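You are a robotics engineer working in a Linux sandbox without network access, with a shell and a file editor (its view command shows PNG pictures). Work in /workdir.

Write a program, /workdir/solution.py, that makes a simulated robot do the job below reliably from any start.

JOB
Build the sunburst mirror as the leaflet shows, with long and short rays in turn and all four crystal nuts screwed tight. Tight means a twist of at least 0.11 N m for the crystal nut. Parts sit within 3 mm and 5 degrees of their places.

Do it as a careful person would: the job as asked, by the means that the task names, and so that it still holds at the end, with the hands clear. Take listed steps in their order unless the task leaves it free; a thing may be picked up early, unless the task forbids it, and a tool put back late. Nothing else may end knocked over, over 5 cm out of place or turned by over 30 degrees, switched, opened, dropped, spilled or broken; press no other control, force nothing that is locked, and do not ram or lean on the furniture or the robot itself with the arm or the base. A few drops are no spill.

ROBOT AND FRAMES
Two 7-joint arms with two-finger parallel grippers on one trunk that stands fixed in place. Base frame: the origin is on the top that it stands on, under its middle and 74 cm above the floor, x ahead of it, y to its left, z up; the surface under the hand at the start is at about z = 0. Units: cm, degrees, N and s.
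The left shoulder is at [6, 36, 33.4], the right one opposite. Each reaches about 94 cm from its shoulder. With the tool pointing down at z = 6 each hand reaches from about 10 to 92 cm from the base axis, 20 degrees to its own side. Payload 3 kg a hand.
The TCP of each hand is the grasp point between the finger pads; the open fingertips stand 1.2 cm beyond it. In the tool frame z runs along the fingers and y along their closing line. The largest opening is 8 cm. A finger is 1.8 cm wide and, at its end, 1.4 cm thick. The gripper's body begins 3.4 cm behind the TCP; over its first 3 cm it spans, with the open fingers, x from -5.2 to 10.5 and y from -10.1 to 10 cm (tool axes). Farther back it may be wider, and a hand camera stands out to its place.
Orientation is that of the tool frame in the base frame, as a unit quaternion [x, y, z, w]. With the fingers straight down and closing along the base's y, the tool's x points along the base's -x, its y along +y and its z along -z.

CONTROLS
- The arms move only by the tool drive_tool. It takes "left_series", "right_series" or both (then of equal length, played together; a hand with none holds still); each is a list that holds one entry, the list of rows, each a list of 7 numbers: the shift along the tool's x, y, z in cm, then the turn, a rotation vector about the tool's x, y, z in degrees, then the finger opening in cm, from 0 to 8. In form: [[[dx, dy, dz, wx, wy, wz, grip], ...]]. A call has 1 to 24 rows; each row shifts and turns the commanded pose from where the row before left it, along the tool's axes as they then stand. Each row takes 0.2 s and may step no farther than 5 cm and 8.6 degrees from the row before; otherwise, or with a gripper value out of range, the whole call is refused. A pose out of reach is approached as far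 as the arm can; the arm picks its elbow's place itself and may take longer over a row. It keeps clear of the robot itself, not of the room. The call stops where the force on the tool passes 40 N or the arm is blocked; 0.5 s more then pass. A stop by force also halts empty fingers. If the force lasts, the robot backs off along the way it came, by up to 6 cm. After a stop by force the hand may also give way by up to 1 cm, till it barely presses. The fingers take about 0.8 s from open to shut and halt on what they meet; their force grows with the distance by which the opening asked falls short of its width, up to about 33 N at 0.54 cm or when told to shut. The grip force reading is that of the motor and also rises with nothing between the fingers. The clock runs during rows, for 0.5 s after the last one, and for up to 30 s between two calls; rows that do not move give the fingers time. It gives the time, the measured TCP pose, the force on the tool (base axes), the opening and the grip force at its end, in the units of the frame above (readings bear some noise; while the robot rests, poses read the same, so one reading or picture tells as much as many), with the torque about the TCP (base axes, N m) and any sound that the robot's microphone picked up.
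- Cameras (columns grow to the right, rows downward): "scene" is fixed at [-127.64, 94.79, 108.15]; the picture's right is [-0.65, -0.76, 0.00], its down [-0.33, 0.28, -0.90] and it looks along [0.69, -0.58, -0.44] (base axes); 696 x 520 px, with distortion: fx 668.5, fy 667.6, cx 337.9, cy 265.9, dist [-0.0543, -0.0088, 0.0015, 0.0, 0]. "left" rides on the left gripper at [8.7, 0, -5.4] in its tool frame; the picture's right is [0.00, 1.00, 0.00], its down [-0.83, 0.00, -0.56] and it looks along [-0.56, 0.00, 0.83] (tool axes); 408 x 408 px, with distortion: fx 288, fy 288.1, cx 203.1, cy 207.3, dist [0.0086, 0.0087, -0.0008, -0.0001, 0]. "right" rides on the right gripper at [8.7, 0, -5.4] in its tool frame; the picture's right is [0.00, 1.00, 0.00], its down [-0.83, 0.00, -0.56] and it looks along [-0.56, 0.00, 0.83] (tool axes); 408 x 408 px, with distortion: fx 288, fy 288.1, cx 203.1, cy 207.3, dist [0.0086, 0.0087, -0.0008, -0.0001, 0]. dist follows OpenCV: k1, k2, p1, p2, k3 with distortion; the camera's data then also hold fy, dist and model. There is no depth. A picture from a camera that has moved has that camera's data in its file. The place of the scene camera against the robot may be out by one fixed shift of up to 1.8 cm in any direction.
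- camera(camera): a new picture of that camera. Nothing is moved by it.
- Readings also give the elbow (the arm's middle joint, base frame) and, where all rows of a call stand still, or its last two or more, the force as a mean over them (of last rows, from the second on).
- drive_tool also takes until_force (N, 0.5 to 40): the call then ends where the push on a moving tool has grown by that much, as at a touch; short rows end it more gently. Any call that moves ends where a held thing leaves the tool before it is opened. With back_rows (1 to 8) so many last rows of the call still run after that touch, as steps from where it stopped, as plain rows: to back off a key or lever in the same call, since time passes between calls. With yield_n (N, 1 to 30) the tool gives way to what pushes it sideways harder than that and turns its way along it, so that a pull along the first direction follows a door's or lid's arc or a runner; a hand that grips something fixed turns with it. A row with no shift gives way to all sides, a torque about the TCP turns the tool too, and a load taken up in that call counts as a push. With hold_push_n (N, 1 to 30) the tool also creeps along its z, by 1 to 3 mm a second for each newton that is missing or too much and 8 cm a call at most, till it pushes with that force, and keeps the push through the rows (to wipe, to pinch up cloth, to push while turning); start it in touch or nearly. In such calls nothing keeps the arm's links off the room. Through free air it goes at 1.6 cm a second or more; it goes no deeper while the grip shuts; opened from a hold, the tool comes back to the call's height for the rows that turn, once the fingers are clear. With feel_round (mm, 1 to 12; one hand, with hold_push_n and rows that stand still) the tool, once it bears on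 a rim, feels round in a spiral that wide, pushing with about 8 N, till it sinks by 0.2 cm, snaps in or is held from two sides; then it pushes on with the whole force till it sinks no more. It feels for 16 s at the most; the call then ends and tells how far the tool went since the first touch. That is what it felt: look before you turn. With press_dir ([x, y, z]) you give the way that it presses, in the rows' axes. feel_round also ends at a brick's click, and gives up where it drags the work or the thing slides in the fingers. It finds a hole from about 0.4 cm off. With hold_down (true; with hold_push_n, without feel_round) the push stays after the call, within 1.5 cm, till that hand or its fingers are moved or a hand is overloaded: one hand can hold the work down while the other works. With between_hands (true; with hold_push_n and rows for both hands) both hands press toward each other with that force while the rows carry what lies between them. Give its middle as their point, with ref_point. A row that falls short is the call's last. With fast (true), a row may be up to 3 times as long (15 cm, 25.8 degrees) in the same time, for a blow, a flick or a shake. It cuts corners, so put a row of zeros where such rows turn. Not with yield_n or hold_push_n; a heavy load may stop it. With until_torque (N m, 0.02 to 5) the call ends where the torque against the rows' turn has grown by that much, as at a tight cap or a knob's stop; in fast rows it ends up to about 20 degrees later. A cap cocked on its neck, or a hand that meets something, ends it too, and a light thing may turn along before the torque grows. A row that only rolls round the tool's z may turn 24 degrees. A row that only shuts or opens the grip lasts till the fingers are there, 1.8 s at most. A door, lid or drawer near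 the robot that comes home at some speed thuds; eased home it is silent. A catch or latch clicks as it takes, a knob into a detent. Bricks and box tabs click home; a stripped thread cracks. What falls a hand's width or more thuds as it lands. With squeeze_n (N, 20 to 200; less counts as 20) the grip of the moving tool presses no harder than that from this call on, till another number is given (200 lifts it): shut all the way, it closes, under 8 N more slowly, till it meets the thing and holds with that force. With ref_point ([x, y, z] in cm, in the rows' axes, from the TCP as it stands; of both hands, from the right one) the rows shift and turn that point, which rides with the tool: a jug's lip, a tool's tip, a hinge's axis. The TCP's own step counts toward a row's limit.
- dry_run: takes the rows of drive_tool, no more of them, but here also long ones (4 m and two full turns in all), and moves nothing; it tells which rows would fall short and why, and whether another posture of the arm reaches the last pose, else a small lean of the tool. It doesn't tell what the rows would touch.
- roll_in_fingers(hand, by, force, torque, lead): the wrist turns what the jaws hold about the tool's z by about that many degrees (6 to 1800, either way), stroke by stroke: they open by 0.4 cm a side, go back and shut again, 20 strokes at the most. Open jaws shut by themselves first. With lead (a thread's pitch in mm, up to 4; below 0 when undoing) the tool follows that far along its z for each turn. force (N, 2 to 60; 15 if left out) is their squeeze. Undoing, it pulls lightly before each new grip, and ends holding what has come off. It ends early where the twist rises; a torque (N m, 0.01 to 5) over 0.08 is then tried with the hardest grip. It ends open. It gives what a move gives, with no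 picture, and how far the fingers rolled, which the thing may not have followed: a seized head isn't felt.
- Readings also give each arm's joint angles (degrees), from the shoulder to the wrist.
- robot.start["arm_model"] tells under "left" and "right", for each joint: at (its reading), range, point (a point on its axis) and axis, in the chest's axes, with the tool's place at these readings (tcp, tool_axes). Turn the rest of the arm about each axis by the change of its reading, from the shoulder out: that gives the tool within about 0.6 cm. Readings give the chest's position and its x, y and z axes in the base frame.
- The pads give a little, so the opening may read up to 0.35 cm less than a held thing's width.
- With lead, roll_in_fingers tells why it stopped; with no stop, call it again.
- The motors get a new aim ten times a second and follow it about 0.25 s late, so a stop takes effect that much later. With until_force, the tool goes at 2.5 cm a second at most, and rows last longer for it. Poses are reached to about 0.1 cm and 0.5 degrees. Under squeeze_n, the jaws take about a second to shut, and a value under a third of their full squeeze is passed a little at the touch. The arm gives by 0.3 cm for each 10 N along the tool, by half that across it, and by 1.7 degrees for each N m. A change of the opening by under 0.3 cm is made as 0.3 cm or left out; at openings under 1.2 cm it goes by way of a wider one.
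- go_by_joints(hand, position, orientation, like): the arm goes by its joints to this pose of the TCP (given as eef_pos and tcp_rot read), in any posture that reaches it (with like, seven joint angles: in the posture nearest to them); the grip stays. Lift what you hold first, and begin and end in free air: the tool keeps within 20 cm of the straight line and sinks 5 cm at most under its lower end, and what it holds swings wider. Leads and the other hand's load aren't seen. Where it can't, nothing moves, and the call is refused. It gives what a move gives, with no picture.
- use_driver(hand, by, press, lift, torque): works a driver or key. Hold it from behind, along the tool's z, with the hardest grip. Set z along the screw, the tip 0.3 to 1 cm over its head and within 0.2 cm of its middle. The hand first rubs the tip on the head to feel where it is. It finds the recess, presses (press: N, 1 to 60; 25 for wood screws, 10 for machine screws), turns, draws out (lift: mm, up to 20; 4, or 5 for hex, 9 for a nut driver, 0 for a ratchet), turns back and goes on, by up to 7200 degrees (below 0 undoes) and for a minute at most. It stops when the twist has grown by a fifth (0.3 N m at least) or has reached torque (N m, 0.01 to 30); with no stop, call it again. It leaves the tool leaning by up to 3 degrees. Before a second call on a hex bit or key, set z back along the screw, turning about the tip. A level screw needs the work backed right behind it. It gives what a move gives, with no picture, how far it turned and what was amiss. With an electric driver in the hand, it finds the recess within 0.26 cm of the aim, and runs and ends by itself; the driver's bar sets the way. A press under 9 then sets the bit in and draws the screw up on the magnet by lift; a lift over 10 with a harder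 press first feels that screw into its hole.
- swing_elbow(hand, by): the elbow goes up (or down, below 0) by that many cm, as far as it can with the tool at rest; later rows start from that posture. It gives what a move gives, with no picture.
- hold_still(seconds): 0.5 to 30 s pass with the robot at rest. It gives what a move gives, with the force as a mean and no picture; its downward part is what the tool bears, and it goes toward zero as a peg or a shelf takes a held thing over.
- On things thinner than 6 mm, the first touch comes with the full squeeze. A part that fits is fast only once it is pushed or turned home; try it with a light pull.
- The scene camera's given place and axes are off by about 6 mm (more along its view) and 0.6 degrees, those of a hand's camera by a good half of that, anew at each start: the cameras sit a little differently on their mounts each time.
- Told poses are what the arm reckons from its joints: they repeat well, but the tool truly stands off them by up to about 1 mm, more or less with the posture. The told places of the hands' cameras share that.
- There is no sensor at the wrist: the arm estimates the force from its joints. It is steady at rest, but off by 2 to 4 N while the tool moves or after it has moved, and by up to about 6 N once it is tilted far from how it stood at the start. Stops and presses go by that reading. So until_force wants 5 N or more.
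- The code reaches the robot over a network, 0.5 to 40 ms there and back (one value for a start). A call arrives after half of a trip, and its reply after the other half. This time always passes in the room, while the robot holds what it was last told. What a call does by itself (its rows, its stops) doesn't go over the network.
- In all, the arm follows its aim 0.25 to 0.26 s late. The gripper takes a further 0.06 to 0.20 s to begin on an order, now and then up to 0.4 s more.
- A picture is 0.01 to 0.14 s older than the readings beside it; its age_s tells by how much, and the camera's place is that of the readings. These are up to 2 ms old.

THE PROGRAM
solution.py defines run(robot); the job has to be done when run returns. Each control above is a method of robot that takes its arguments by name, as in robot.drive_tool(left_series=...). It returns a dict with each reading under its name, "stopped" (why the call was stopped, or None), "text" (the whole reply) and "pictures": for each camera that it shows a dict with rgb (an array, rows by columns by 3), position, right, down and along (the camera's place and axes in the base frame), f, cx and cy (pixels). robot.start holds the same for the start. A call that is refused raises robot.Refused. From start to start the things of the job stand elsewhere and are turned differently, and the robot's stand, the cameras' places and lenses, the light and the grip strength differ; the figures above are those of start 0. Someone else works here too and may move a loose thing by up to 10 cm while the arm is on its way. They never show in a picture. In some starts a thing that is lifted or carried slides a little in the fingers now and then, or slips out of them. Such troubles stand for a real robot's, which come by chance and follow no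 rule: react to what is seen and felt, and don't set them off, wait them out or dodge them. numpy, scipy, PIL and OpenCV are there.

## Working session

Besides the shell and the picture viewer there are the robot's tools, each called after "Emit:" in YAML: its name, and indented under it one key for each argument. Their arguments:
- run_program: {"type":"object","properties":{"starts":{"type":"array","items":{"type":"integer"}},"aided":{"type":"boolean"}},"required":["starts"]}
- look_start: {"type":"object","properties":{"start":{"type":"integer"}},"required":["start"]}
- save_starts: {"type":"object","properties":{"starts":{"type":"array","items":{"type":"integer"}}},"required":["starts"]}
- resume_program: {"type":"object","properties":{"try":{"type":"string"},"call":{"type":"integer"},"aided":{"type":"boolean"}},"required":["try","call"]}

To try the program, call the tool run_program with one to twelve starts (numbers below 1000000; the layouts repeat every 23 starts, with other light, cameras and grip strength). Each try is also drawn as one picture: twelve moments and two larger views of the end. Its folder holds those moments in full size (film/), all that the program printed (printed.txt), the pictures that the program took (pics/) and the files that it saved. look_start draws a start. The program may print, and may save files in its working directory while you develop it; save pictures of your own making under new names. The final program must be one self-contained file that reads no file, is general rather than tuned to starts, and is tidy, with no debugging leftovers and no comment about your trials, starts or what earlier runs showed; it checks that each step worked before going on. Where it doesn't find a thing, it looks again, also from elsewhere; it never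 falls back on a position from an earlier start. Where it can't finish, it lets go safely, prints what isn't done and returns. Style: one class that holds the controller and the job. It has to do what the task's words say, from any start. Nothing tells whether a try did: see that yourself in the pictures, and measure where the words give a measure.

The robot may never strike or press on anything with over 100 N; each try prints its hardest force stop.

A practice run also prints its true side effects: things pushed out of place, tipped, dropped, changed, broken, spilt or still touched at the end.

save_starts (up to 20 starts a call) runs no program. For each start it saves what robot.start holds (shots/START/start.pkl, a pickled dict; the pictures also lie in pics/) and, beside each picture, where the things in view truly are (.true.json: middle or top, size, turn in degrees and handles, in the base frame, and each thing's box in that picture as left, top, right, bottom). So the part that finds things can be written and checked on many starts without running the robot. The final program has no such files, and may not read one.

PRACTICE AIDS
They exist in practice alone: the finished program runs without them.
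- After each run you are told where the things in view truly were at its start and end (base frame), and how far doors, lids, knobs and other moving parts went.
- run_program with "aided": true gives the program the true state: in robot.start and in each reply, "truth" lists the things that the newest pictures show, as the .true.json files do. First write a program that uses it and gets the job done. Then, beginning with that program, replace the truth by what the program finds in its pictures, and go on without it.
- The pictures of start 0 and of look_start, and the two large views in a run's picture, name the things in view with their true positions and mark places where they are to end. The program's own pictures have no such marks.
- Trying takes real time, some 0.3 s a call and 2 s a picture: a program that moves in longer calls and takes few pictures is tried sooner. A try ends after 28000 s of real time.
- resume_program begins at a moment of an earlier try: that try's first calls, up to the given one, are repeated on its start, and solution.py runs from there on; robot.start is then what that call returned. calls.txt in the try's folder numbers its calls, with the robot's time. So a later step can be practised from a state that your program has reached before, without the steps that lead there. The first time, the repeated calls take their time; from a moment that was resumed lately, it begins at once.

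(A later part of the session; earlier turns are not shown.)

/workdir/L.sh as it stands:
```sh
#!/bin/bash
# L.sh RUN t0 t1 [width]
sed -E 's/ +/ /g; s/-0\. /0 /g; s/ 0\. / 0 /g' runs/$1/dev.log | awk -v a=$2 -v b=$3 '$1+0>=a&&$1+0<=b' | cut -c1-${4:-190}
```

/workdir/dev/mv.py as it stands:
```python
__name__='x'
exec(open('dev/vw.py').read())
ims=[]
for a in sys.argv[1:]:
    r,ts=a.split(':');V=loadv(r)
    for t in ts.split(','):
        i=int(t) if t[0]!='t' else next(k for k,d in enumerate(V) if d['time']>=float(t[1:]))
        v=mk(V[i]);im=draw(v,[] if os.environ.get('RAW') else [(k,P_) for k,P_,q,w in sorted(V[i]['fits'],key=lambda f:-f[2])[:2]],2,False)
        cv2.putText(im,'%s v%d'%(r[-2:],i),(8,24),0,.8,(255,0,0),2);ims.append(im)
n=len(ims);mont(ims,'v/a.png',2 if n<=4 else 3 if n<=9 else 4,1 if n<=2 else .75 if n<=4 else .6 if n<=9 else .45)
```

```bash
cd /workdir && ./L.sh 021_start39 664 716 150 | cut -c1-150 | grep -v "^[0-9.]* \.[0-9]* drive" | head -60
```

```text
 665.2 .429 drive 13 (41.70,50.69,7.59 y101.4 t0.1) w2.40 F [0.9, 1.5, -0.1] T 0.17 q [ 8 -2 158 79] 
 665.2 recognise short ray(42.33,47.66,0.00 y101.6 t0.0)
 665.2 look v103
 665.2 fit short ray q0.63 n75 d [ 0.03 0.26 0 0 0 -2.27] (42.44,47.68,0.00 y102.7 t0.0) 
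 665.2 fit short ray q1.00 n75 d [ 0.03 0.09 0 0 0 -1.21] (42.34,47.69,0.00 y101.5 t0.0) 
 665.2 fit short ray q1.00 n75 d [ 0.02 -0.02 0 0 0 -0.05] (42.34,47.68,0.00 y101.5 t0.0) 
 665.2 fit short ray q1.00 n75 d [ 0.01 0 0. 0 0 0 ] (42.34,47.69,0.00 y101.5 t0.0) 
 665.2 <recognise True cpu0
 665.2 close_on short ray(42.34,47.69,0.00 y101.5 t0.0) (41.73,50.68,1.50 y101.5 t0.0)
 666.4 .431 drive 2 (41.75,50.60,3.60 y101.4 t0.2) w2.40 F [1.8, 1.4, -1.4] T -0.15 q [ 16 -1 156 77] 
 668.3 .432 drive 7 (41.76,50.67,1.56 y101.8 t0.4) w2.40 F [1.6, 0.6, 0.4] T 0.08 q [ 21 0 155 77] 
 669.5 .433 drive 2 (41.76,50.67,1.56 y101.8 t0.4) w1.30 F [1.6, 0.6, 0.6] T 0.1 q [ 21 0 155 77] 
 670.4 .434 drive 2 (41.73,50.66,2.56 y101.8 t0.4) w1.30 F [0.7, 0.6, 0.1] T 0.04 q [ 19 0 156 77] 
 670.4 put_in
 676.0 .435 drive 24 (33.74,13.14,3.69 y41.2 t0.2) w1.30 F [0.0, 1.5, -0.9] T 0.22 q [ 15 11 160 101] 
 678.1 .436 drive 8 (36.82,6.21,3.90 y36.6 t0.2) w1.30 F [0.4, 0.9, -0.4] T 0.0 q [ 20 16 148 98] 
 678.1 line_up (6.75,-3.90,0.59 y-30.0 t0.0) 1.8 0.4
 678.1 look v104
 678.1 measure_held v104
 678.1 fit short ray q0.95 n44 d [-0.04 0.03 0 0.07 -0.61 -0.3 ] (34.34,4.41,2.33 y36.3 t0.6) 
 678.1 fit disc q1.00 n37 d [ 0 0.07 -0.03 0.01 0.01 0.1 ] (27.96,-0.32,-0.03 y66.6 t0.0) 
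 678.1 <line_up False cpu0
 678.1 park
 681.8 .438 drive 11 (35.94,19.99,2.54 y-27.7 t0.5) w1.30 F [1.2, 0.1, -0.4] T 0.02 q [ 18 16 159 38] 
 681.8 look v105
 681.8 measure_held v105
 681.8 fit short ray q0.98 n44 d [0 0 0 -0.02 -0.27 0.1 ] (33.22,21.44,1.00 y-27.9 t0.4) 
 682.8 .440 drive 2 (36.03,20.02,2.54 y-28.2 t0.9) w1.30 F [0.7, 0.7, -1.4] T -0.01 q [ 18 16 159 38] 
 684.5 .441 drive 6 (36.01,20.03,1.63 y-28.1 t0.9) w1.30 F [0.1, 1.1, 2.1] T 0.02 q [ 20 13 158 40] 
 685.7 .442 drive 2 (36.01,20.04,1.51 y-28.1 t0.9) w2.40 F [0.1, 1.1, -0.8] T 0.02 q [ 20 13 158 40] 
 687.0 .443 drive 4 (36.05,20.04,6.48 y-28.1 t0.9) w2.40 F [0.3, 0.9, -0.6] T 0.08 q [ 8 39 164 19] 
 687.0 find_disc
 689.4 .444 drive 9 (30.58,-4.59,21.98 y-59.0 t25.2) w2.40 F [0.9, 2.1, -1.2] T 0.36 q [ 20 62 120 13] 
 690.9 .445 drive 2 (30.58,-4.58,21.97 y-59.0 t25.2) w8.00 F [1.0, 2.0, -1.2] T 0.35 q [ 20 62 120 13] 
 690.9 look v106
 690.9 fit disc q0.87 n120 d [-0.2 -0.13 0 0 0. 0 ] (27.99,-0.32,-0.00 y66.5 t0.0) 
 690.9 fit disc q0.89 n233 d [ 0 0.01 -0.01 -0.01 0 0.26] (27.98,-0.32,-0.01 y66.8 t0.0) 
 690.9 add short ray
 690.9 pick short ray(33.30,21.51,0.00 y-28.3 t0.0)
 690.9 turn_to (33.30,21.51,0.00 y-28.3 t0.0)
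 690.9 rise
 694.4 .447 drive 4 (29.23,-2.49,33.06 y-58.6 t19.7) w8.00 F [0.9, -0.3, -0.4] T 0.13 q [-12 66 121 -8] 
 697.0 .448 go_by (29.19,-2.52,33.06 y-58.7 t19.7) w8.00 F [0.3, 0.0, -1.4] T 0.18 q [ -5 5 122 0] 
 698.0 .449 drive 2 (29.20,-2.52,33.08 y-58.7 t19.5) w8.00 F [0.4, 0.1, -1.4] T 0.15 q [ -5 5 122 0] 
 699.6 .450 go_by (37.78,19.24,31.02 y-28.0 t26.9) w8.00 F [1.9, 1.0, -1.0] T 0.15 q [-14 -1 135 0] 
 700.7 .451 hold_ (37.78,19.19,31.02 y-28.1 t26.9) w8.00 F [1.8, 0.9, -1.0] T 0.15 q [-14 -1 135 0] 
 700.7 look v107
 702.3 .453 drive 2 (37.78,19.19,31.02 y-28.1 t26.9) w2.40 F [1.7, 0.9, -1.0] T 0.17 q [-14 -1 135 0] 
 704.5 .454 drive 8 (35.94,20.07,7.54 y-28.1 t0.2) w2.40 F [1.5, 0.7, -1.6] T 0.04 q [ 3 1 166 -1] 
 704.5 recognise short ray(33.30,21.51,0.00 y-28.3 t0.0)
 704.5 look v108
 704.5 fit short ray q0.95 n75 d [ 0.06 0.09 0 0 0 -1.41] (33.26,21.52,0.00 y-28.4 t0.0) 
 704.5 fit short ray q0.96 n75 d [ 0.03 0 0 0 0. 0.08] (33.29,21.50,0.00 y-28.3 t0.0) 
 704.5 fit short ray q0.95 n75 d [-0.01 -0.01 0 0 0. -0.04] (33.29,21.50,-0.00 y-28.3 t0.0) 
 704.5 fit short ray q0.95 n75 d [0 0 0 0 0. 0.02] (33.29,21.50,-0.00 y-28.3 t0.0) 
 704.5 <recognise True cpu0
 704.5 close_on short ray(33.29,21.50,0.00 y-28.3 t0.0) (35.97,20.06,1.50 y-28.3 t0.0)
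 705.7 .456 drive 2 (35.99,20.06,3.68 y-28.6 t0.6) w2.40 F [0.1, 1.5, -1.0] T 0.02 q [ 13 -2 164 1] 
 707.6 .457 drive 7 (36.06,20.04,1.45 y-28.1 t0.3) w2.40 F [2.5, 1.2, 0.1] T 0.01 q [ 18 0 163 1] 
 708.9 .458 drive 2 (36.06,20.04,1.45 y-28.1 t0.3) w1.30 F [2.6, 1.2, 0.0] T 0.0 q [ 18 0 163 1] 
```

```bash
cd /workdir && ./L.sh 021_start39 710 910 150 | grep -E "line_up|fit disc" | cut -c1-110 | head -50; python dev/mv.py 021_start39:104 >/dev/null; sed -n '/^def fit_edges/,/^def fit_rough/p' src/c_vision.py
```

```text
 712.8 line_up (6.75,-3.90,0.59 y-30.0 t0.0) 1.8 0.4
 712.8 fit disc q1.00 n39 d [ 0 0.03 -0.01 0 0. -0.3 ] (27.96,-0.30,-0.01 y66.5 t0.0) 
 712.8 <line_up False cpu0
 726.2 fit disc q0.88 n120 d [-0.08 -0.16 0 0 0. 0 ] (27.97,-0.34,-0.00 y66.8 t0.0) 
 726.2 fit disc q0.94 n235 d [0 0.01 0 -0.01 0 -0.09] (27.96,-0.34,-0.00 y66.7 t0.0) 
 740.6 line_up (6.75,-3.90,0.59 y-30.0 t0.0) 1.8 0.4
 740.6 fit disc q1.00 n35 d [ 0.02 0 -0.02 0 0 -0.02] (27.97,-0.32,-0.02 y66.7 t0.0) 
 740.6 <line_up False cpu0
 753.9 fit disc q0.86 n120 d [-0.15 -0.14 0 0 0. 0 ] (27.99,-0.33,-0.00 y66.7 t0.0) 
 753.9 fit disc q0.89 n233 d [ 0 0.01 -0.01 -0.01 0 0.27] (27.98,-0.33,-0.01 y67.0 t0.0) 
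 767.7 line_up (6.75,-3.90,0.59 y-30.0 t0.0) 1.8 0.4
 767.7 fit disc q1.00 n38 d [ 0 0.01 -0.01 0 0. -0.42] (27.97,-0.32,-0.01 y66.6 t0.0) 
 767.7 <line_up False cpu0
 780.6 fit disc q0.85 n120 d [-0.12 -0.16 0 0 0. 0 ] (28.00,-0.31,-0.00 y67.0 t0.0) 
 780.6 fit disc q0.94 n232 d [ 0 0.01 0 -0.01 0.01 0.37] (27.99,-0.31,0.00 y66.4 t0.0) 
 794.5 line_up (6.75,-3.90,0.59 y-30.0 t0.0) 1.8 0.4
 794.5 fit disc q1.00 n38 d [-0.01 -0.11 0.01 0 0 0.58] (28.09,-0.36,0.01 y66.9 t0.0) 
 794.5 <line_up False cpu0
 807.3 fit disc q0.88 n120 d [-0.15 -0.19 0 0 0. 0 ] (27.99,-0.33,-0.00 y66.4 t0.0) 
 807.3 fit disc q0.95 n234 d [0 0.01 -0.01 -0.01 0 0.35] (27.98,-0.32,-0.01 y66.7 t0.0) 
 820.8 line_up (6.75,-3.90,0.59 y-30.0 t0.0) 1.8 0.4
 820.8 fit disc q1.00 n38 d [ 0.01 0.03 -0.03 0.01 0.01 -0.24] (27.96,-0.30,-0.03 y66.5 t0.0) 
 820.8 <line_up False cpu0
 833.8 fit disc q0.88 n120 d [-0.16 -0.2 0 0 0 0. ] (27.99,-0.34,-0.00 y66.7 t0.0) 
 833.8 fit disc q0.91 n234 d [0 0.01 0 -0.01 0 0.06] (27.98,-0.34,0.00 y66.8 t0.0) 
 848.0 line_up (6.75,-3.90,0.59 y-30.0 t0.0) 1.8 0.4
 848.0 fit disc q1.00 n39 d [-0.03 -0.09 0 0 0 0.19] (28.06,-0.40,-0.00 y67.0 t0.0) 
 848.0 <line_up False cpu0
 860.9 fit disc q0.88 n120 d [-0.28 -0.1 0 0 0. 0 ] (27.96,-0.34,-0.00 y66.8 t0.0) 
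 860.9 fit disc q0.91 n236 d [ 0 0.01 0 -0.01 0 0.15] (27.95,-0.33,-0.00 y66.9 t0.0) 
 874.5 line_up (6.75,-3.90,0.59 y-30.0 t0.0) 1.8 0.4
 874.5 fit disc q1.00 n39 d [ 0 0.01 -0.02 0 0. -0.4 ] (27.94,-0.33,-0.02 y66.5 t0.0) 
 874.5 <line_up False cpu0
 887.4 fit disc q0.87 n120 d [-0.23 -0.16 0 0 0. 0 ] (27.98,-0.34,-0.00 y66.9 t0.0) 
 887.4 fit disc q0.87 n234 d [ 0 0.01 -0.01 -0.01 0.01 -0.09] (27.97,-0.33,-0.01 y65.8 t0.0) 
 901.1 line_up (6.75,-3.90,0.59 y-30.0 t0.0) 1.8 0.4
 901.1 fit disc q0.98 n43 d [ 0.01 0 -0.02 0 0.01 0.64] (27.98,-0.32,-0.02 y66.5 t0.0) 
 902.4 line_up (4.69,-2.71,0.59 y-30.0 t0.0) 1.55 0.12
 902.4 fit disc q1.00 n73 d [ 0 0.01 0 0 -0.01 -0.07] (27.97,-0.32,-0.00 y66.4 t0.0) 
 908.2 fit disc q0.99 n105 d [0 0 -0.01 0.01 0.02 -0.01] (27.96,-0.32,-0.01 y66.4 t0.0) 
def fit_edges(views, kind, start, spread, reaches=(6, 4, 2.5, 2), hiding=(), riders=(), mount=None):
    """Fit a part's edges to pictures.

    spread says how far the pose may be off along and about the part's own axes. hiding lists bodies that
    may stand in front of it. riders are things that sit on the part, as (kind, seats, hiding). If the camera's
    mount error is given, that is fitted as well. The result holds the pose, the mount error, the count of
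    edge points in view and the share of them that were found.
    """
    spread = np.r_[spread, 0.4, 0.4, 0.8, 0.5, 0.5, 0.5] if mount is not None else np.array(spread, float)
    change = np.zeros(6) if mount is None else np.r_[np.zeros(6), offset(np.eye(4), mount)]
    layers = [(view, name, seats, covered(view, bodies, 2)) for view in views
              for name, seats, bodies in [(kind, [np.eye(4)], hiding), *riders] if seats]

    def settle(values):
        if mount is not None:
            for view in views:
                view.camera = view.told @ nudge(values[6:])
        return start @ nudge(values)

    def misses(values):
        place = settle(values)
        return np.concatenate([((project(view, carry(place, points)) - targets) * normals).sum(1)
                               for view, _, points, targets, normals in matches])

    for reach in reaches:
        place, matches = settle(change), []
        for view, name, seats, hidden in layers:
            edges = np.vstack([moved(edges_of(name, eye_in(view, place @ seat)), seat) for seat in seats])
            matches.append((view, *match_edges(view, edges, place, reach, hidden)))
        for _ in range(4):
            miss = misses(change)
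            slopes = np.stack([(misses(change + step) - miss) * 1e3 for step in np.eye(len(change)) * 1e-3], 1)
            scale = max(0.5, reach / 4)
            weight = 1 / (1 + (miss / scale) ** 2) / (3 * scale) ** 2
            change -= np.linalg.solve(slopes.T @ (slopes * weight[:, None]) + np.diag(spread ** -2.0),
                                      slopes.T @ (miss * weight) + change * spread ** -2.0)
    count = sum(match[1] for match in matches)
    return SimpleNamespace(pose=settle(change), count=count, quality=(abs(misses(change)) < 1.2).sum() / max(count, 10),
                           mount=None if mount is None else nudge(change[6:]))


def first_good(fits):
    """The first of a series of fits that is beyond doubt; failing that, the best. Ties go to the earlier one."""
    best = next(fits)
    while best.quality < 0.85 and (fit := next(fits, None)):
        if fit.quality > best.quality + 0.05:
            best = fit
    return best


TURN_PERIOD = {"disc": 30, "bezel": 90, "nut": 45}


def orient_bezel(view, place):
    """The turn of the bezel at which its holes show, with plain metal instead of crystals on both sides."""
    roughness = np.minimum(np.hypot(*np.gradient(view.image, axis=(0, 1))).sum(2), 25)
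    roughness[~view.clear] = np.nan
    rim, plain = ring(BEZEL_HOLE, BEZEL_FLOOR, 12), box((-0.35, 0, 0.35), (-0.85, -0.65, 0.65, 0.85), [BEZEL_FLOOR])
    turns, scores = [place @ pose(yaw=angle) for angle in np.arange(0, 90, 1.5)], []
    for turned in turns:
        holes = np.array([carry(turned @ stud_at(angle), np.vstack([rim, plain])) for angle in STUD_ANGLES])
        values = sample(roughness, project(view, holes), np.nan)
        scores.append(np.sum(share(values[:, :len(rim)]) - 1.5 * share(values[:, len(rim):])))
    return turns[np.argmax(scores)]


def fit_rough(view, kind, place, hiding=(), height_spread=0.01):
```

View /workdir/v/a.png

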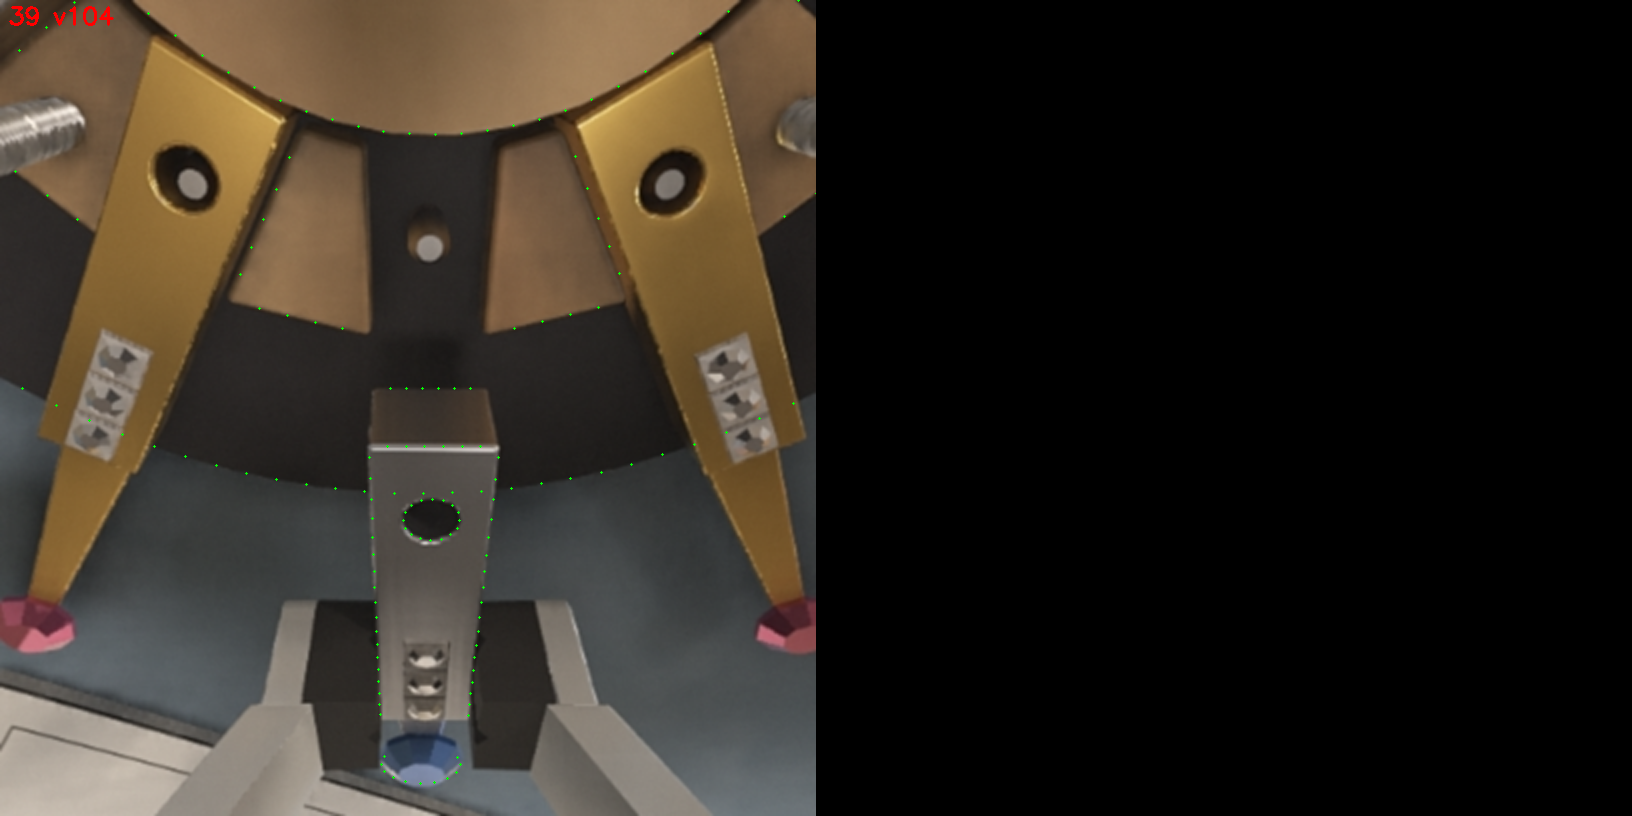

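```bash
cd /workdir && ./L.sh 021_start25 655 696 230 | cut -c1-230 | tail -n 45; echo; ./L.sh 021_start43 797 840 200 | grep -v "fit .* q0.[0-5]" | cut -c1-200
```

```text
 662.0 fit short ray q0.90 n51 d [ 0.03 -0.03 -0.01 -2.85 -0.05 0.59] (30.26,-6.62,2.14 y-150.6 t3.2) 
 662.0 fit disc q0.90 n96 d [ 0.03 0.01 0 0.03 -0.02 0.03] (35.07,-3.98,0.00 y58.6 t0.0) 
 663.2 .429 drive 2 (27.61,-7.91,4.36 y-152.3 t12.7) w1.34 F [0.3, -0.3, -1.2] T 0.06 q [ 18 35 155 -74] 
 663.2 look v110
 663.2 measure_held v110
 663.2 fit short ray q0.90 n51 d [ 0.01 -0.05 0 -0.1 0.01 0.05] (30.29,-6.53,2.09 y-151.6 t0.3) 
 663.2 fit disc q0.89 n104 d [-0.02 0.04 0 0.02 -0.02 -0.01] (35.03,-3.97,-0.00 y58.6 t0.0) 
 663.2 sink (-4.59,2.65,0.59 y150.0 t0.0)
 665.8 .431 drive 12 (27.71,-7.94,3.46 y-152.1 t12.6) w1.31 F [-0.2, 0.1, -0.2] T -0.01 q [ 20 34 154 -72] stopped in row 10 (right hand): the force on the tool changed by as much as was asked; the commanded pose now lies on the r
 683.0 .432 drive 5 (27.88,-8.23,3.05 y-150.7 t13.0) w1.31 F [-1.0, -2.2, -1.1] T 0.14 q [ 21 33 153 -71] | the right tool went since the first touch: [0.16, -0.39, -0.29]
 683.0 look v111
 683.0 fit short ray q0.42 n50 d [-0.09 -0.06 0 0. -0.01 -0.46] (30.43,-6.41,0.59 y-151.9 t0.0) 
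 683.0 <sink False cpu0
 684.0 .434 drive 2 (27.55,-7.91,4.43 y-151.8 t12.5) w1.31 F [0.2, -0.3, -2.2] T -0.01 q [ 18 34 155 -74] 
 684.0 line_up (-4.69,2.71,0.59 y150.0 t0.0) 1.55 0.12
 684.0 look v112
 684.0 measure_held v112
 684.0 fit short ray q0.65 n51 d [ 0.27 0.06 0.02 0.04 -0.05 0.59] (30.01,-6.69,2.17 y-150.4 t0.2) 
 684.0 fit short ray q0.60 n53 d [0.18 0.06 0.19 0.04 0.1 0.64] (30.08,-6.65,2.33 y-150.3 t0.2) 
 684.0 fit short ray q0.71 n49 d [0.18 0.07 0.06 0.21 2.45 0.13] (30.09,-6.66,2.20 y-150.9 t2.4) 
 684.0 fit short ray q0.71 n51 d [-0.25 0.07 0.22 0.35 2.68 0.06] (30.12,-6.64,2.28 y-150.9 t2.6) 
 684.0 fit short ray q0.54 n52 d [-0.1 0.06 0.14 -0.03 0 -0.52] (30.67,-6.32,2.37 y-151.5 t0.3) 
 684.0 fit disc q0.61 n99 d [-0.08 -0.22 0 -0.01 0 -1.82] (35.18,-4.15,0.00 y56.8 t0.0) 
 684.0 fit disc q0.41 n96 d [ 0.01 -0.06 -0.02 0 -0.01 0.51] (35.30,-3.65,-0.02 y59.1 t0.0) 
 684.0 fit disc q0.35 n100 d [ 0.1 -0.08 0.02 0 0.01 -0.53] (34.97,-3.58,0.02 y58.1 t0.0) 
 684.0 fit disc q0.34 n97 d [ 0.02 -0.03 0.02 0 0.01 -0.18] (34.67,-3.96,0.02 y58.4 t0.0) 
 684.0 fit disc q0.32 n101 d [ 0.03 -0.02 -0.01 0 0. -0.52] (34.85,-4.30,-0.01 y58.1 t0.0) 
 684.0 fit disc q0.92 n102 d [ 0.07 0.06 0 0.03 -0.02 1.08] (35.21,-4.23,0.00 y59.7 t0.0) 
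 685.6 .436 drive 2 (28.02,-8.16,4.41 y-151.7 t10.5) w1.31 F [-0.9, 1.2, -1.5] T 0.03 q [ 18 34 155 -82] 
 685.6 look v113
 685.6 measure_held v113
 685.6 fit short ray q0.76 n49 d [-0.02 0.02 0.02 0.01 0.17 -0.07] (30.51,-6.98,2.09 y-150.9 t0.4) 
 685.6 fit short ray q0.67 n49 d [-0.13 0.01 0.2 0.06 0.7 0.01] (30.61,-6.91,2.28 y-150.8 t0.9) 
 685.6 fit short ray q0.73 n49 d [-0.04 0.02 0.06 0.01 0.37 -0.05] (30.53,-6.96,2.13 y-150.9 t0.6) 
 685.6 fit short ray q0.62 n50 d [-0.28 0.02 -0.06 -0.46 0.02 -0.39] (30.39,-7.03,1.95 y-151.3 t0.2) 
 685.6 fit short ray q0.52 n50 d [-0.1 0 0.15 -0.13 -0.67 -0.09] (30.92,-6.73,2.29 y-151.0 t0.6) 
 685.6 fit disc q0.94 n96 d [ 0.04 -0.02 0 0.03 -0.02 -0.01] (35.24,-4.21,0.00 y59.7 t0.0) 
 685.6 sink (-4.59,2.65,0.59 y150.0 t0.0)
 687.8 .438 drive 12 (28.17,-8.09,3.73 y-150.8 t10.1) w1.31 F [0.3, 0.3, 1.1] T 0.12 q [ 20 33 154 -82] stopped in row 7 (right hand): the force on the tool changed by as much as was asked; the commanded pose now lies on the row's
 693.0 .439 drive 5 (28.09,-8.09,3.18 y-151.3 t12.3) w1.31 F [-1.6, -0.8, 4.4] T 0.09 q [ 21 32 153 -72] stopped in row 5 (right hand): it sank and bears again, or is held from two sides; the commanded pose is now the measured one
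 693.0 look v114
 693.0 fit short ray q0.34 n41 d [-0.1 -0.02 0 0. -0.01 0.8 ] (30.71,-6.76,0.59 y-149.5 t0.0) 
 693.0 <sink False cpu0
 694.5 .441 drive 4 (28.08,-8.08,5.55 y-151.3 t12.3) w1.31 F [0.0, 0.4, -1.9] T -0.06 q [ 15 33 156 -79] 
 694.5 park

 797.3 .493 drive 4 (44.91,60.58,8.83 y27.0 t0.6) w1.38 F [-0.5, -0.7, -1.0] T -0.19 q [ 14 -16 145 -14] 
 797.3 check_seated mirror(43.07,64.36,4.06 y87.5 t0.5)
 797.3 look v124
 797.3 fit disc q0.93 n360 d [-0.02 0 0.03 0 0.07 -0.01] (43.09,64.33,0.03 y57.1 t0.1) 
 797.3 fit mirror q0.88 n134 d [0 -0.02 -0.03 0.06 0.05 0 ] (43.10,64.33,1.93 y87.1 t0.1) 
 797.3 add bezel
 797.3 pick bezel(17.35,70.16,0.00 y72.2 t0.0)
 797.3 turn_to (17.35,70.16,0.00 y72.2 t0.0)
 798.4 .495 drive 2 (44.90,60.59,8.81 y27.0 t0.5) w1.38 F [-0.7, -0.6, -1.2] T -0.2 q [ 14 -16 145 -14] 
 800.3 .496 drive 7 (22.01,65.00,8.01 y41.9 t0.1) w1.38 F [0.6, -0.3, -0.3] T 0.17 q [ 1 -31 168 -22] 
 800.3 recognise bezel(17.35,70.16,0.00 y72.2 t0.0)
 800.3 look v125
 800.3 fit bezel q0.61 n236 d [-0.13 0.05 0 0 0. -0.03] (17.69,70.22,-0.01 y73.7 t0.0) 
 800.3 fit bezel q0.94 n232 d [0 0 0.01 0 0 -0.06] (17.58,70.16,0.01 y72.1 t0.0) 
 800.3 <recognise True cpu0
 800.3 close_on bezel(17.58,70.16,0.00 y72.1 t0.0) (22.25,65.00,2.00 y42.1 t0.0)
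 801.6 .498 drive 2 (22.23,65.03,4.15 y42.5 t0.2) w1.38 F [-0.7, 0.8, 1.0] T 0.26 q [ 12 -13 164 -44] 
 803.5 .499 drive 7 (22.28,65.00,2.02 y41.8 t0.3) w1.38 F [-0.1, 0.0, 1.0] T 0.21 q [ 18 -2 162 -50] 
 804.6 .500 drive 2 (22.28,64.99,2.02 y41.8 t0.3) w0.38 F [-0.3, -0.2, 1.3] T 0.21 q [ 18 -2 162 -50] 
 805.7 .501 drive 2 (22.31,65.05,3.00 y41.8 t0.3) w0.00 F [-0.7, 0.0, -1.5] T -0.06 q [ 15 -7 163 -48] stopped in row 2 (left hand): the held thing left the tool; the commanded pose is now the measure
 807.0 .502 drive 4 (22.27,64.95,7.03 y41.8 t0.3) w0.00 F [-0.6, -0.3, -0.6] T 0.03 q [ 5 -30 167 -30] 
 807.0 search (17.64,70.20,0.98 y71.8 t0.3)
 807.0 search_around (17.64,70.20,0.98 y71.8 t0.3)
 808.8 .503 drive 6 (19.24,75.00,22.05 y71.2 t10.2) w0.00 F [-0.4, -0.7, -0.7] T -0.06 q [-11 -40 144 7] 
 810.5 .504 drive 2 (19.26,74.99,22.03 y71.2 t10.2) w7.99 F [-0.4, -0.5, -0.8] T -0.04 q [-11 -40 144 7] 
 810.5 look v126
 810.5 fit disc q0.97 n75 d [ 0.07 0.01 -0.02 -0.01 0.01 -0.11] (43.12,64.40,-0.02 y57.0 t0.0) 
 810.5 <pick False cpu1
 810.5 add bezel
 810.5 pick bezel(17.68,70.18,0.00 y71.1 t0.0)
 810.5 turn_to (17.68,70.18,0.00 y71.1 t0.0)
 812.6 .506 drive 2 (19.26,74.99,22.03 y71.2 t10.2) w1.54 F [-0.3, -0.7, -0.4] T -0.05 q [-11 -40 144 7] 
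 814.2 .507 drive 5 (22.31,65.07,7.97 y41.3 t0.5) w1.54 F [-0.3, 0.0, 0.6] T 0.11 q [ 2 -37 168 -25] 
 814.2 recognise bezel(17.68,70.18,0.00 y71.1 t0.0)
 814.2 look v127
 814.2 fit bezel q0.62 n227 d [ 0.03 0.15 0 0 0 0.43] (17.80,70.29,-0.01 y140.6 t0.0) 
 814.2 fit bezel q0.96 n221 d [0 0 0.01 0 0 -0.03] (17.68,70.23,0.01 y71.1 t0.0) 
 814.2 <recognise True cpu0
 814.2 close_on bezel(17.68,70.23,0.00 y71.1 t0.0) (22.25,64.98,2.00 y41.1 t0.0)
 815.5 .509 drive 2 (22.20,64.94,4.17 y40.9 t0.4) w1.54 F [-0.8, -0.9, -0.2] T 0.11 q [ 12 -16 164 -46] 
 817.4 .510 drive 7 (22.26,64.93,2.01 y41.4 t0.1) w1.54 F [0.3, 0.4, 1.2] T 0.16 q [ 18 -3 161 -54] 
 818.5 .511 drive 2 (22.27,64.96,2.01 y41.3 t0.3) w0.38 F [-1.3, 0.3, 1.9] T 0.09 q [ 18 -3 161 -54] 
 819.4 .512 drive 2 (22.29,64.91,3.03 y41.3 t0.4) w0.38 F [-0.9, 0.5, -1.5] T 0.13 q [ 15 -8 162 -51] 
 819.4 put_in
 823.4 .513 drive 17 (46.23,58.17,6.35 y26.9 t0.2) w0.35 F [-1.6, 0.6, -0.1] T 0.03 q [ 19 -19 144 -16] 
 823.4 line_up (0.00,0.00,2.23 y0.0 t0.0) 2.2500000000000004 0.4
 823.4 look v128
 823.4 measure_held v128
 823.4 fit bezel q0.85 n105 d [-0.07 0.04 -0.03 0.24 0.68 0.8 ] (43.03,64.36,4.36 y57.7 t0.8) 
 823.4 fit bezel q0.85 n106 d [ 0.01 0.03 -0.11 0.03 0.35 0.79] (43.08,64.42,4.28 y57.7 t0.4) 
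 823.4 fit bezel q0.88 n106 d [-0.06 0.04 -0.04 0.22 0.66 0.79] (43.03,64.36,4.35 y57.7 t0.8) 
 823.4 fit bezel q0.66 n108 d [-0.01 -0.09 0.04 -1.09 -0.11 -0.5 ] (42.81,64.15,4.43 y56.4 t0.9) 
 823.4 fit disc q0.87 n116 d [-0.05 0.03 0.03 0 0.01 0.13] (43.06,64.38,0.03 y57.2 t0.0) 
 824.5 .515 drive 2 (46.15,58.14,6.01 y26.5 t0.8) w0.35 F [-0.3, 0.8, 0.4] T 0.17 q [ 19 -19 144 -16] 
 824.5 line_up (0.00,0.00,2.23 y0.0 t0.0) 1.7000000000000004 0.12
 824.5 look v129
 824.5 measure_held v129
 824.5 fit bezel q0.88 n103 d [ 0.05 -0.05 0 -0.1 -0.22 0.35] (43.08,64.38,4.04 y57.6 t0.4) 
 824.5 fit disc q0.88 n109 d [ 0.02 -0.01 0.04 0 0.01 -0.03] (43.09,64.39,0.04 y57.1 t0.0) 
 824.5 sink (0.00,0.00,2.23 y0.0 t0.0)
 826.4 .517 drive 13 (46.14,58.21,5.45 y26.2 t0.6) w0.38 F [0.3, -0.8, 0.5] T 0.16 q [ 20 -17 144 -18] stopped in row 6 (left hand): the force on the tool changed by as much as was asked; the commande
 834.5 .518 drive 5 (46.12,58.05,4.91 y26.3 t0.3) w0.35 F [-1.3, 1.4, 1.5] T -0.01 q [ 21 -17 143 -17] stopped in row 5 (left hand): it sank and bears again, or is held from two sides; the commanded p
 834.5 <sink False cpu0
 835.4 .519 drive 2 (46.10,58.05,5.93 y25.9 t0.4) w0.35 F [-0.3, 1.3, -1.5] T -0.09 q [ 19 -18 144 -17] 
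 835.4 line_up (0.00,0.00,2.23 y0.0 t0.0) 1.7000000000000004 0.12
 835.4 look v130
 835.4 measure_held v130
 835.4 <measure_held False cpu0
 835.4 <line_up False cpu0
 836.7 .521 drive 3 (46.11,58.10,7.47 y25.9 t0.4) w0.35 F [0.2, -0.4, -1.6] T -0.24 q [ 17 -20 145 -15] 
 836.7 park
```

```bash
cd /workdir && ./L.sh 021_start104 370 470 170 | grep -v "fit disc\|turn_to\|<pick\|q0.[0-5]" | cut -c1-150 | sed -E 's/ F \[[^]]*\] T [-0-9.]+//; s/ d \[[^]]*\]//'
```

```text
 372.2 .216 drive 24 (37.58,-18.26,2.44 y-6.7 t0.4) w1.29 q [ 18 3 159 51] 
 374.9 .217 drive 11 (50.51,-6.03,5.35 y-0.8 t0.2) w1.29 q [ 28 12 129 45] 
 374.9 DROP long ray (47.41,-5.99,3.76 y-0.8 t0.2)
 376.2 .218 drive 4 (54.34,-3.39,4.05 y-0.8 t0.3) w1.82 q [ 35 11 118 44] 
 377.1 .219 drive 2 (54.34,-3.39,6.54 y-0.8 t0.3) w1.82 q [ 31 12 119 44] 
 378.4 .220 drive 2 (54.34,-3.39,6.53 y-0.8 t0.3) w0.00 q [ 31 12 119 44] 
 379.7 .221 drive 4 (54.30,-3.39,10.50 y-0.8 t0.3) w0.00 q [ 26 14 120 42] 
 379.7 search (51.24,-3.35,4.93 y-0.8 t0.3)
 379.7 search_around (51.24,-3.35,4.93 y-0.8 t0.3)
 381.7 .222 drive 7 (55.41,-0.46,22.05 y36.1 t24.9) w0.00 q [34 22 86 6] 
 383.4 .223 drive 2 (55.39,-0.47,22.01 y36.1 t24.9) w8.01 q [34 22 86 6] 
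 383.4 look v49
 385.5 .225 drive 6 (58.92,-6.16,22.06 y69.4 t25.1) w8.01 q [ 31 23 92 -24] 
 386.4 .226 drive 2 (58.91,-6.16,22.05 y69.1 t25.1) w8.01 q [ 31 23 92 -24] 
 386.4 look v50
 389.5 .228 drive 11 (51.04,4.89,21.94 y2.5 t25.1) w8.01 q [31 23 93 37] 
 390.4 .229 drive 2 (51.04,4.89,21.94 y2.5 t25.1) w8.01 q [31 23 93 37] 
 390.4 look v51
 390.4 take_strays [v49 v50 v51] (51.24,-3.35,4.93 y-0.8 t0.3)
 390.4 fit long ray q0.97 n213 (48.58,-7.46,1.23 y13.0 t8.2) 
 390.4 fit ray on its side q0.94 n162 (48.60,-7.40,1.28 y12.9 t7.2) 
 390.4 add long ray
 390.4 pick long ray(48.58,-7.46,1.23 y13.0 t8.2)
 398.2 .231 drive 2 (51.04,4.89,21.94 y2.5 t25.1) w2.45 q [31 23 93 37] 
 400.0 .232 drive 6 (52.85,-7.91,8.63 y12.8 t15.1) w2.45 q [ 27 22 125 8] 
 400.0 recognise long ray(48.58,-7.46,1.23 y13.0 t8.2)
 400.0 look v52
 400.0 fit long ray q0.99 n75 (48.60,-7.40,1.17 y12.8 t8.0) 
 400.0 fit ray on its side q0.93 n54 (48.61,-7.26,1.04 y12.7 t8.1) 
 400.0 <recognise True cpu0
 400.0 roll_over long ray(48.60,-7.40,1.17 y12.8 t8.0)
 400.0 <roll_over False cpu0
 400.0 close_on long ray(48.60,-7.40,1.17 y12.8 t8.0) (51.82,-6.66,2.78 y12.8 t15.1)
 401.0 .234 drive 2 (52.42,-7.23,5.88 y12.9 t15.1) w2.45 q [ 31 22 124 8] 
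 403.5 .235 drive 10 (51.80,-6.58,2.76 y12.8 t15.1) w2.45 q [ 35 21 124 9] 
 404.6 .236 drive 2 (51.80,-6.57,2.77 y12.8 t15.1) w1.36 q [ 35 21 124 9] 
 406.0 .237 drive 4 (52.37,-7.17,5.75 y12.9 t15.1) w1.36 q [ 31 22 124 8] 
 406.0 park
 411.0 .238 drive 17 (39.63,-32.40,3.05 y55.5 t0.6) w1.36 q [ 15 4 163 -32] 
 412.7 .239 drive 6 (39.96,-32.44,2.14 y55.9 t0.5) w1.33 q [ 17 1 162 -32] 
 414.4 .240 drive 2 (39.96,-32.44,2.13 y55.9 t0.5) w2.42 q [ 17 2 162 -32] 
 415.6 .241 drive 3 (39.96,-32.42,6.92 y55.9 t0.5) w2.42 q [ 5 22 166 -43] 
 415.6 pick long ray(38.12,-34.98,0.00 y56.0 t0.0)
 416.6 .242 drive 2 (39.76,-32.41,7.45 y55.9 t0.2) w2.42 q [ 4 23 166 -45] 
 416.6 recognise long ray(38.12,-34.98,0.00 y56.0 t0.0)
 416.6 look v53
 416.6 fit long ray q0.99 n75 (38.39,-35.10,0.09 y56.1 t0.1) 
 416.6 <recognise True cpu0
 416.6 roll_over long ray(38.39,-35.10,0.09 y56.1 t0.1)
 416.6 <roll_over False cpu0
 416.6 close_on long ray(38.39,-35.10,0.09 y56.1 t0.1) (40.09,-32.57,1.59 y56.1 t0.1)
 417.6 .244 drive 2 (40.13,-32.62,4.84 y56.5 t0.1) w2.42 q [ 11 13 164 -34] 
 420.1 .245 drive 10 (40.07,-32.57,1.63 y56.1 t0.0) w2.42 q [ 19 1 161 -27] 
 421.5 .246 drive 2 (40.06,-32.57,1.65 y56.1 t0.5) w1.29 q [ 19 0 161 -27] 
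 422.8 .247 drive 4 (40.08,-32.54,4.65 y56.1 t0.5) w1.29 q [ 12 13 164 -32] 
 422.8 put_in
 422.8 park
 424.5 .248 drive 2 (39.86,-32.47,2.49 y56.1 t0.0) w1.29 q [ 16 3 162 -27] 
 426.0 .249 drive 5 (39.78,-32.45,1.64 y56.2 t0.1) w1.29 q [ 19 0 161 -26] 
 427.1 .250 drive 2 (39.80,-32.46,1.55 y55.7 t0.5) w2.42 q [ 19 0 161 -26] 
 428.4 .251 drive 4 (39.73,-32.49,6.51 y55.7 t0.5) w2.42 q [ 6 22 165 -38] 
 428.4 add long ray
 428.4 pick long ray(38.12,-34.96,0.00 y56.0 t0.0)
 429.5 .252 drive 2 (39.85,-32.40,7.49 y56.2 t0.5) w2.42 q [ 4 25 166 -42] 
 429.5 recognise long ray(38.12,-34.96,0.00 y56.0 t0.0)
 429.5 look v54
 429.5 fit long ray q0.99 n75 (38.09,-34.98,0.07 y55.8 t0.2) 
 429.5 <recognise True cpu0
 429.5 roll_over long ray(38.09,-34.98,0.07 y55.8 t0.2)
 429.5 <roll_over False cpu0
 429.5 close_on long ray(38.09,-34.98,0.07 y55.8 t0.2) (39.80,-32.46,1.59 y55.8 t0.2)
 430.5 .254 drive 2 (39.78,-32.44,4.78 y55.7 t0.1) w2.42 q [ 11 14 164 -31] 
 432.9 .255 drive 9 (39.82,-32.40,1.59 y55.8 t0.7) w2.42 q [ 19 0 161 -24] 
 434.0 .256 drive 2 (39.82,-32.40,1.58 y55.8 t0.7) w1.29 q [ 19 0 161 -24] 
 435.3 .257 drive 4 (39.80,-32.43,4.63 y55.7 t0.7) w1.29 q [ 12 14 164 -30] 
 435.3 put_in
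 435.3 park
 436.8 .258 drive 2 (39.77,-32.45,2.46 y56.3 t0.1) w1.29 q [ 17 4 162 -25] 
 438.6 .259 drive 6 (39.90,-32.44,1.61 y55.7 t0.5) w1.29 q [ 19 2 161 -23] stopped in row 6 (right hand): the force on the 
 439.8 .260 drive 2 (39.90,-32.44,1.61 y55.7 t0.5) w2.42 q [ 19 2 161 -23] 
 441.1 .261 drive 4 (39.86,-32.44,6.64 y55.7 t0.5) w2.42 q [ 6 25 165 -38] 
 441.1 add long ray
 441.1 pick long ray(38.08,-35.04,0.00 y56.0 t0.0)
 442.2 .262 drive 2 (39.79,-32.51,7.45 y55.7 t0.1) w2.42 q [ 4 29 166 -43] 
 442.2 recognise long ray(38.08,-35.04,0.00 y56.0 t0.0)
 442.2 look v55
 442.2 fit long ray q0.99 n75 (38.14,-35.02,0.07 y55.8 t0.2) 
 442.2 <recognise True cpu0
 442.2 roll_over long ray(38.14,-35.02,0.07 y55.8 t0.2)
 443.2 .264 drive 2 (39.78,-32.52,7.24 y56.2 t0.4) w2.42 q [ 5 27 166 -40] 
 444.2 .265 drive 2 (39.90,-32.52,3.23 y55.7 t0.1) w2.42 q [ 15 9 162 -24] 
 448.9 .266 drive 21 (38.18,-31.32,2.71 y55.7 t0.1) w2.42 q [ 15 3 164 -19] 
 450.1 .267 drive 3 (38.15,-31.32,8.65 y55.7 t0.1) w2.42 q [ -1 32 169 -51] 
 450.1 search (38.14,-35.02,0.07 y55.8 t0.2)
 450.1 search_around (38.14,-35.02,0.07 y55.8 t0.2)
 452.4 .268 drive 9 (43.17,-34.80,22.07 y2.1 t24.9) w2.42 q [ -7 32 141 -3] 
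 454.0 .269 drive 2 (43.17,-34.80,22.05 y1.6 t25.0) w8.01 q [ -7 32 141 -3] 
 454.0 look v56
 454.0 add long ray
 454.0 pick long ray(37.76,-34.77,0.00 y55.9 t0.0)
 456.5 .271 drive 2 (43.17,-34.80,22.05 y1.6 t25.0) w2.38 q [ -7 32 141 -3] 
 458.9 .272 drive 9 (39.46,-32.24,7.49 y55.9 t0.3) w2.38 q [ 4 30 167 -44] 
 458.9 recognise long ray(37.76,-34.77,0.00 y55.9 t0.0)
 458.9 look v57
 458.9 fit long ray q0.99 n75 (37.74,-34.71,0.00 y55.8 t0.0) 
 458.9 fit long ray q0.99 n75 (37.74,-34.70,0.00 y55.8 t0.0) 
 458.9 fit long ray q0.99 n75 (37.74,-34.71,0.00 y55.8 t0.0) 
 458.9 fit long ray q0.99 n75 (37.74,-34.70,0.00 y55.8 t0.0) 
 458.9 <recognise True cpu0
 458.9 roll_over long ray(37.74,-34.70,0.00 y55.8 t0.0)
 460.0 .274 drive 2 (39.48,-32.22,7.20 y55.9 t0.2) w2.38 q [ 4 28 166 -42] 
 461.0 .275 drive 2 (39.44,-32.19,3.24 y55.9 t0.4) w2.38 q [ 15 7 162 -21] 
 465.7 .276 drive 21 (37.77,-31.03,2.73 y55.8 t0.1) w2.38 q [ 15 3 164 -17] 
 467.1 .277 drive 3 (37.80,-31.05,8.74 y55.8 t0.1) w2.38 q [ -2 32 170 -51] 
 467.1 search (37.74,-34.70,0.00 y55.8 t0.0)
 467.1 search_around (37.74,-34.70,0.00 y55.8 t0.0)
 469.5 .278 drive 9 (42.68,-34.59,22.02 y2.2 t24.7) w2.38 q [ -8 31 142 -3] 
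```

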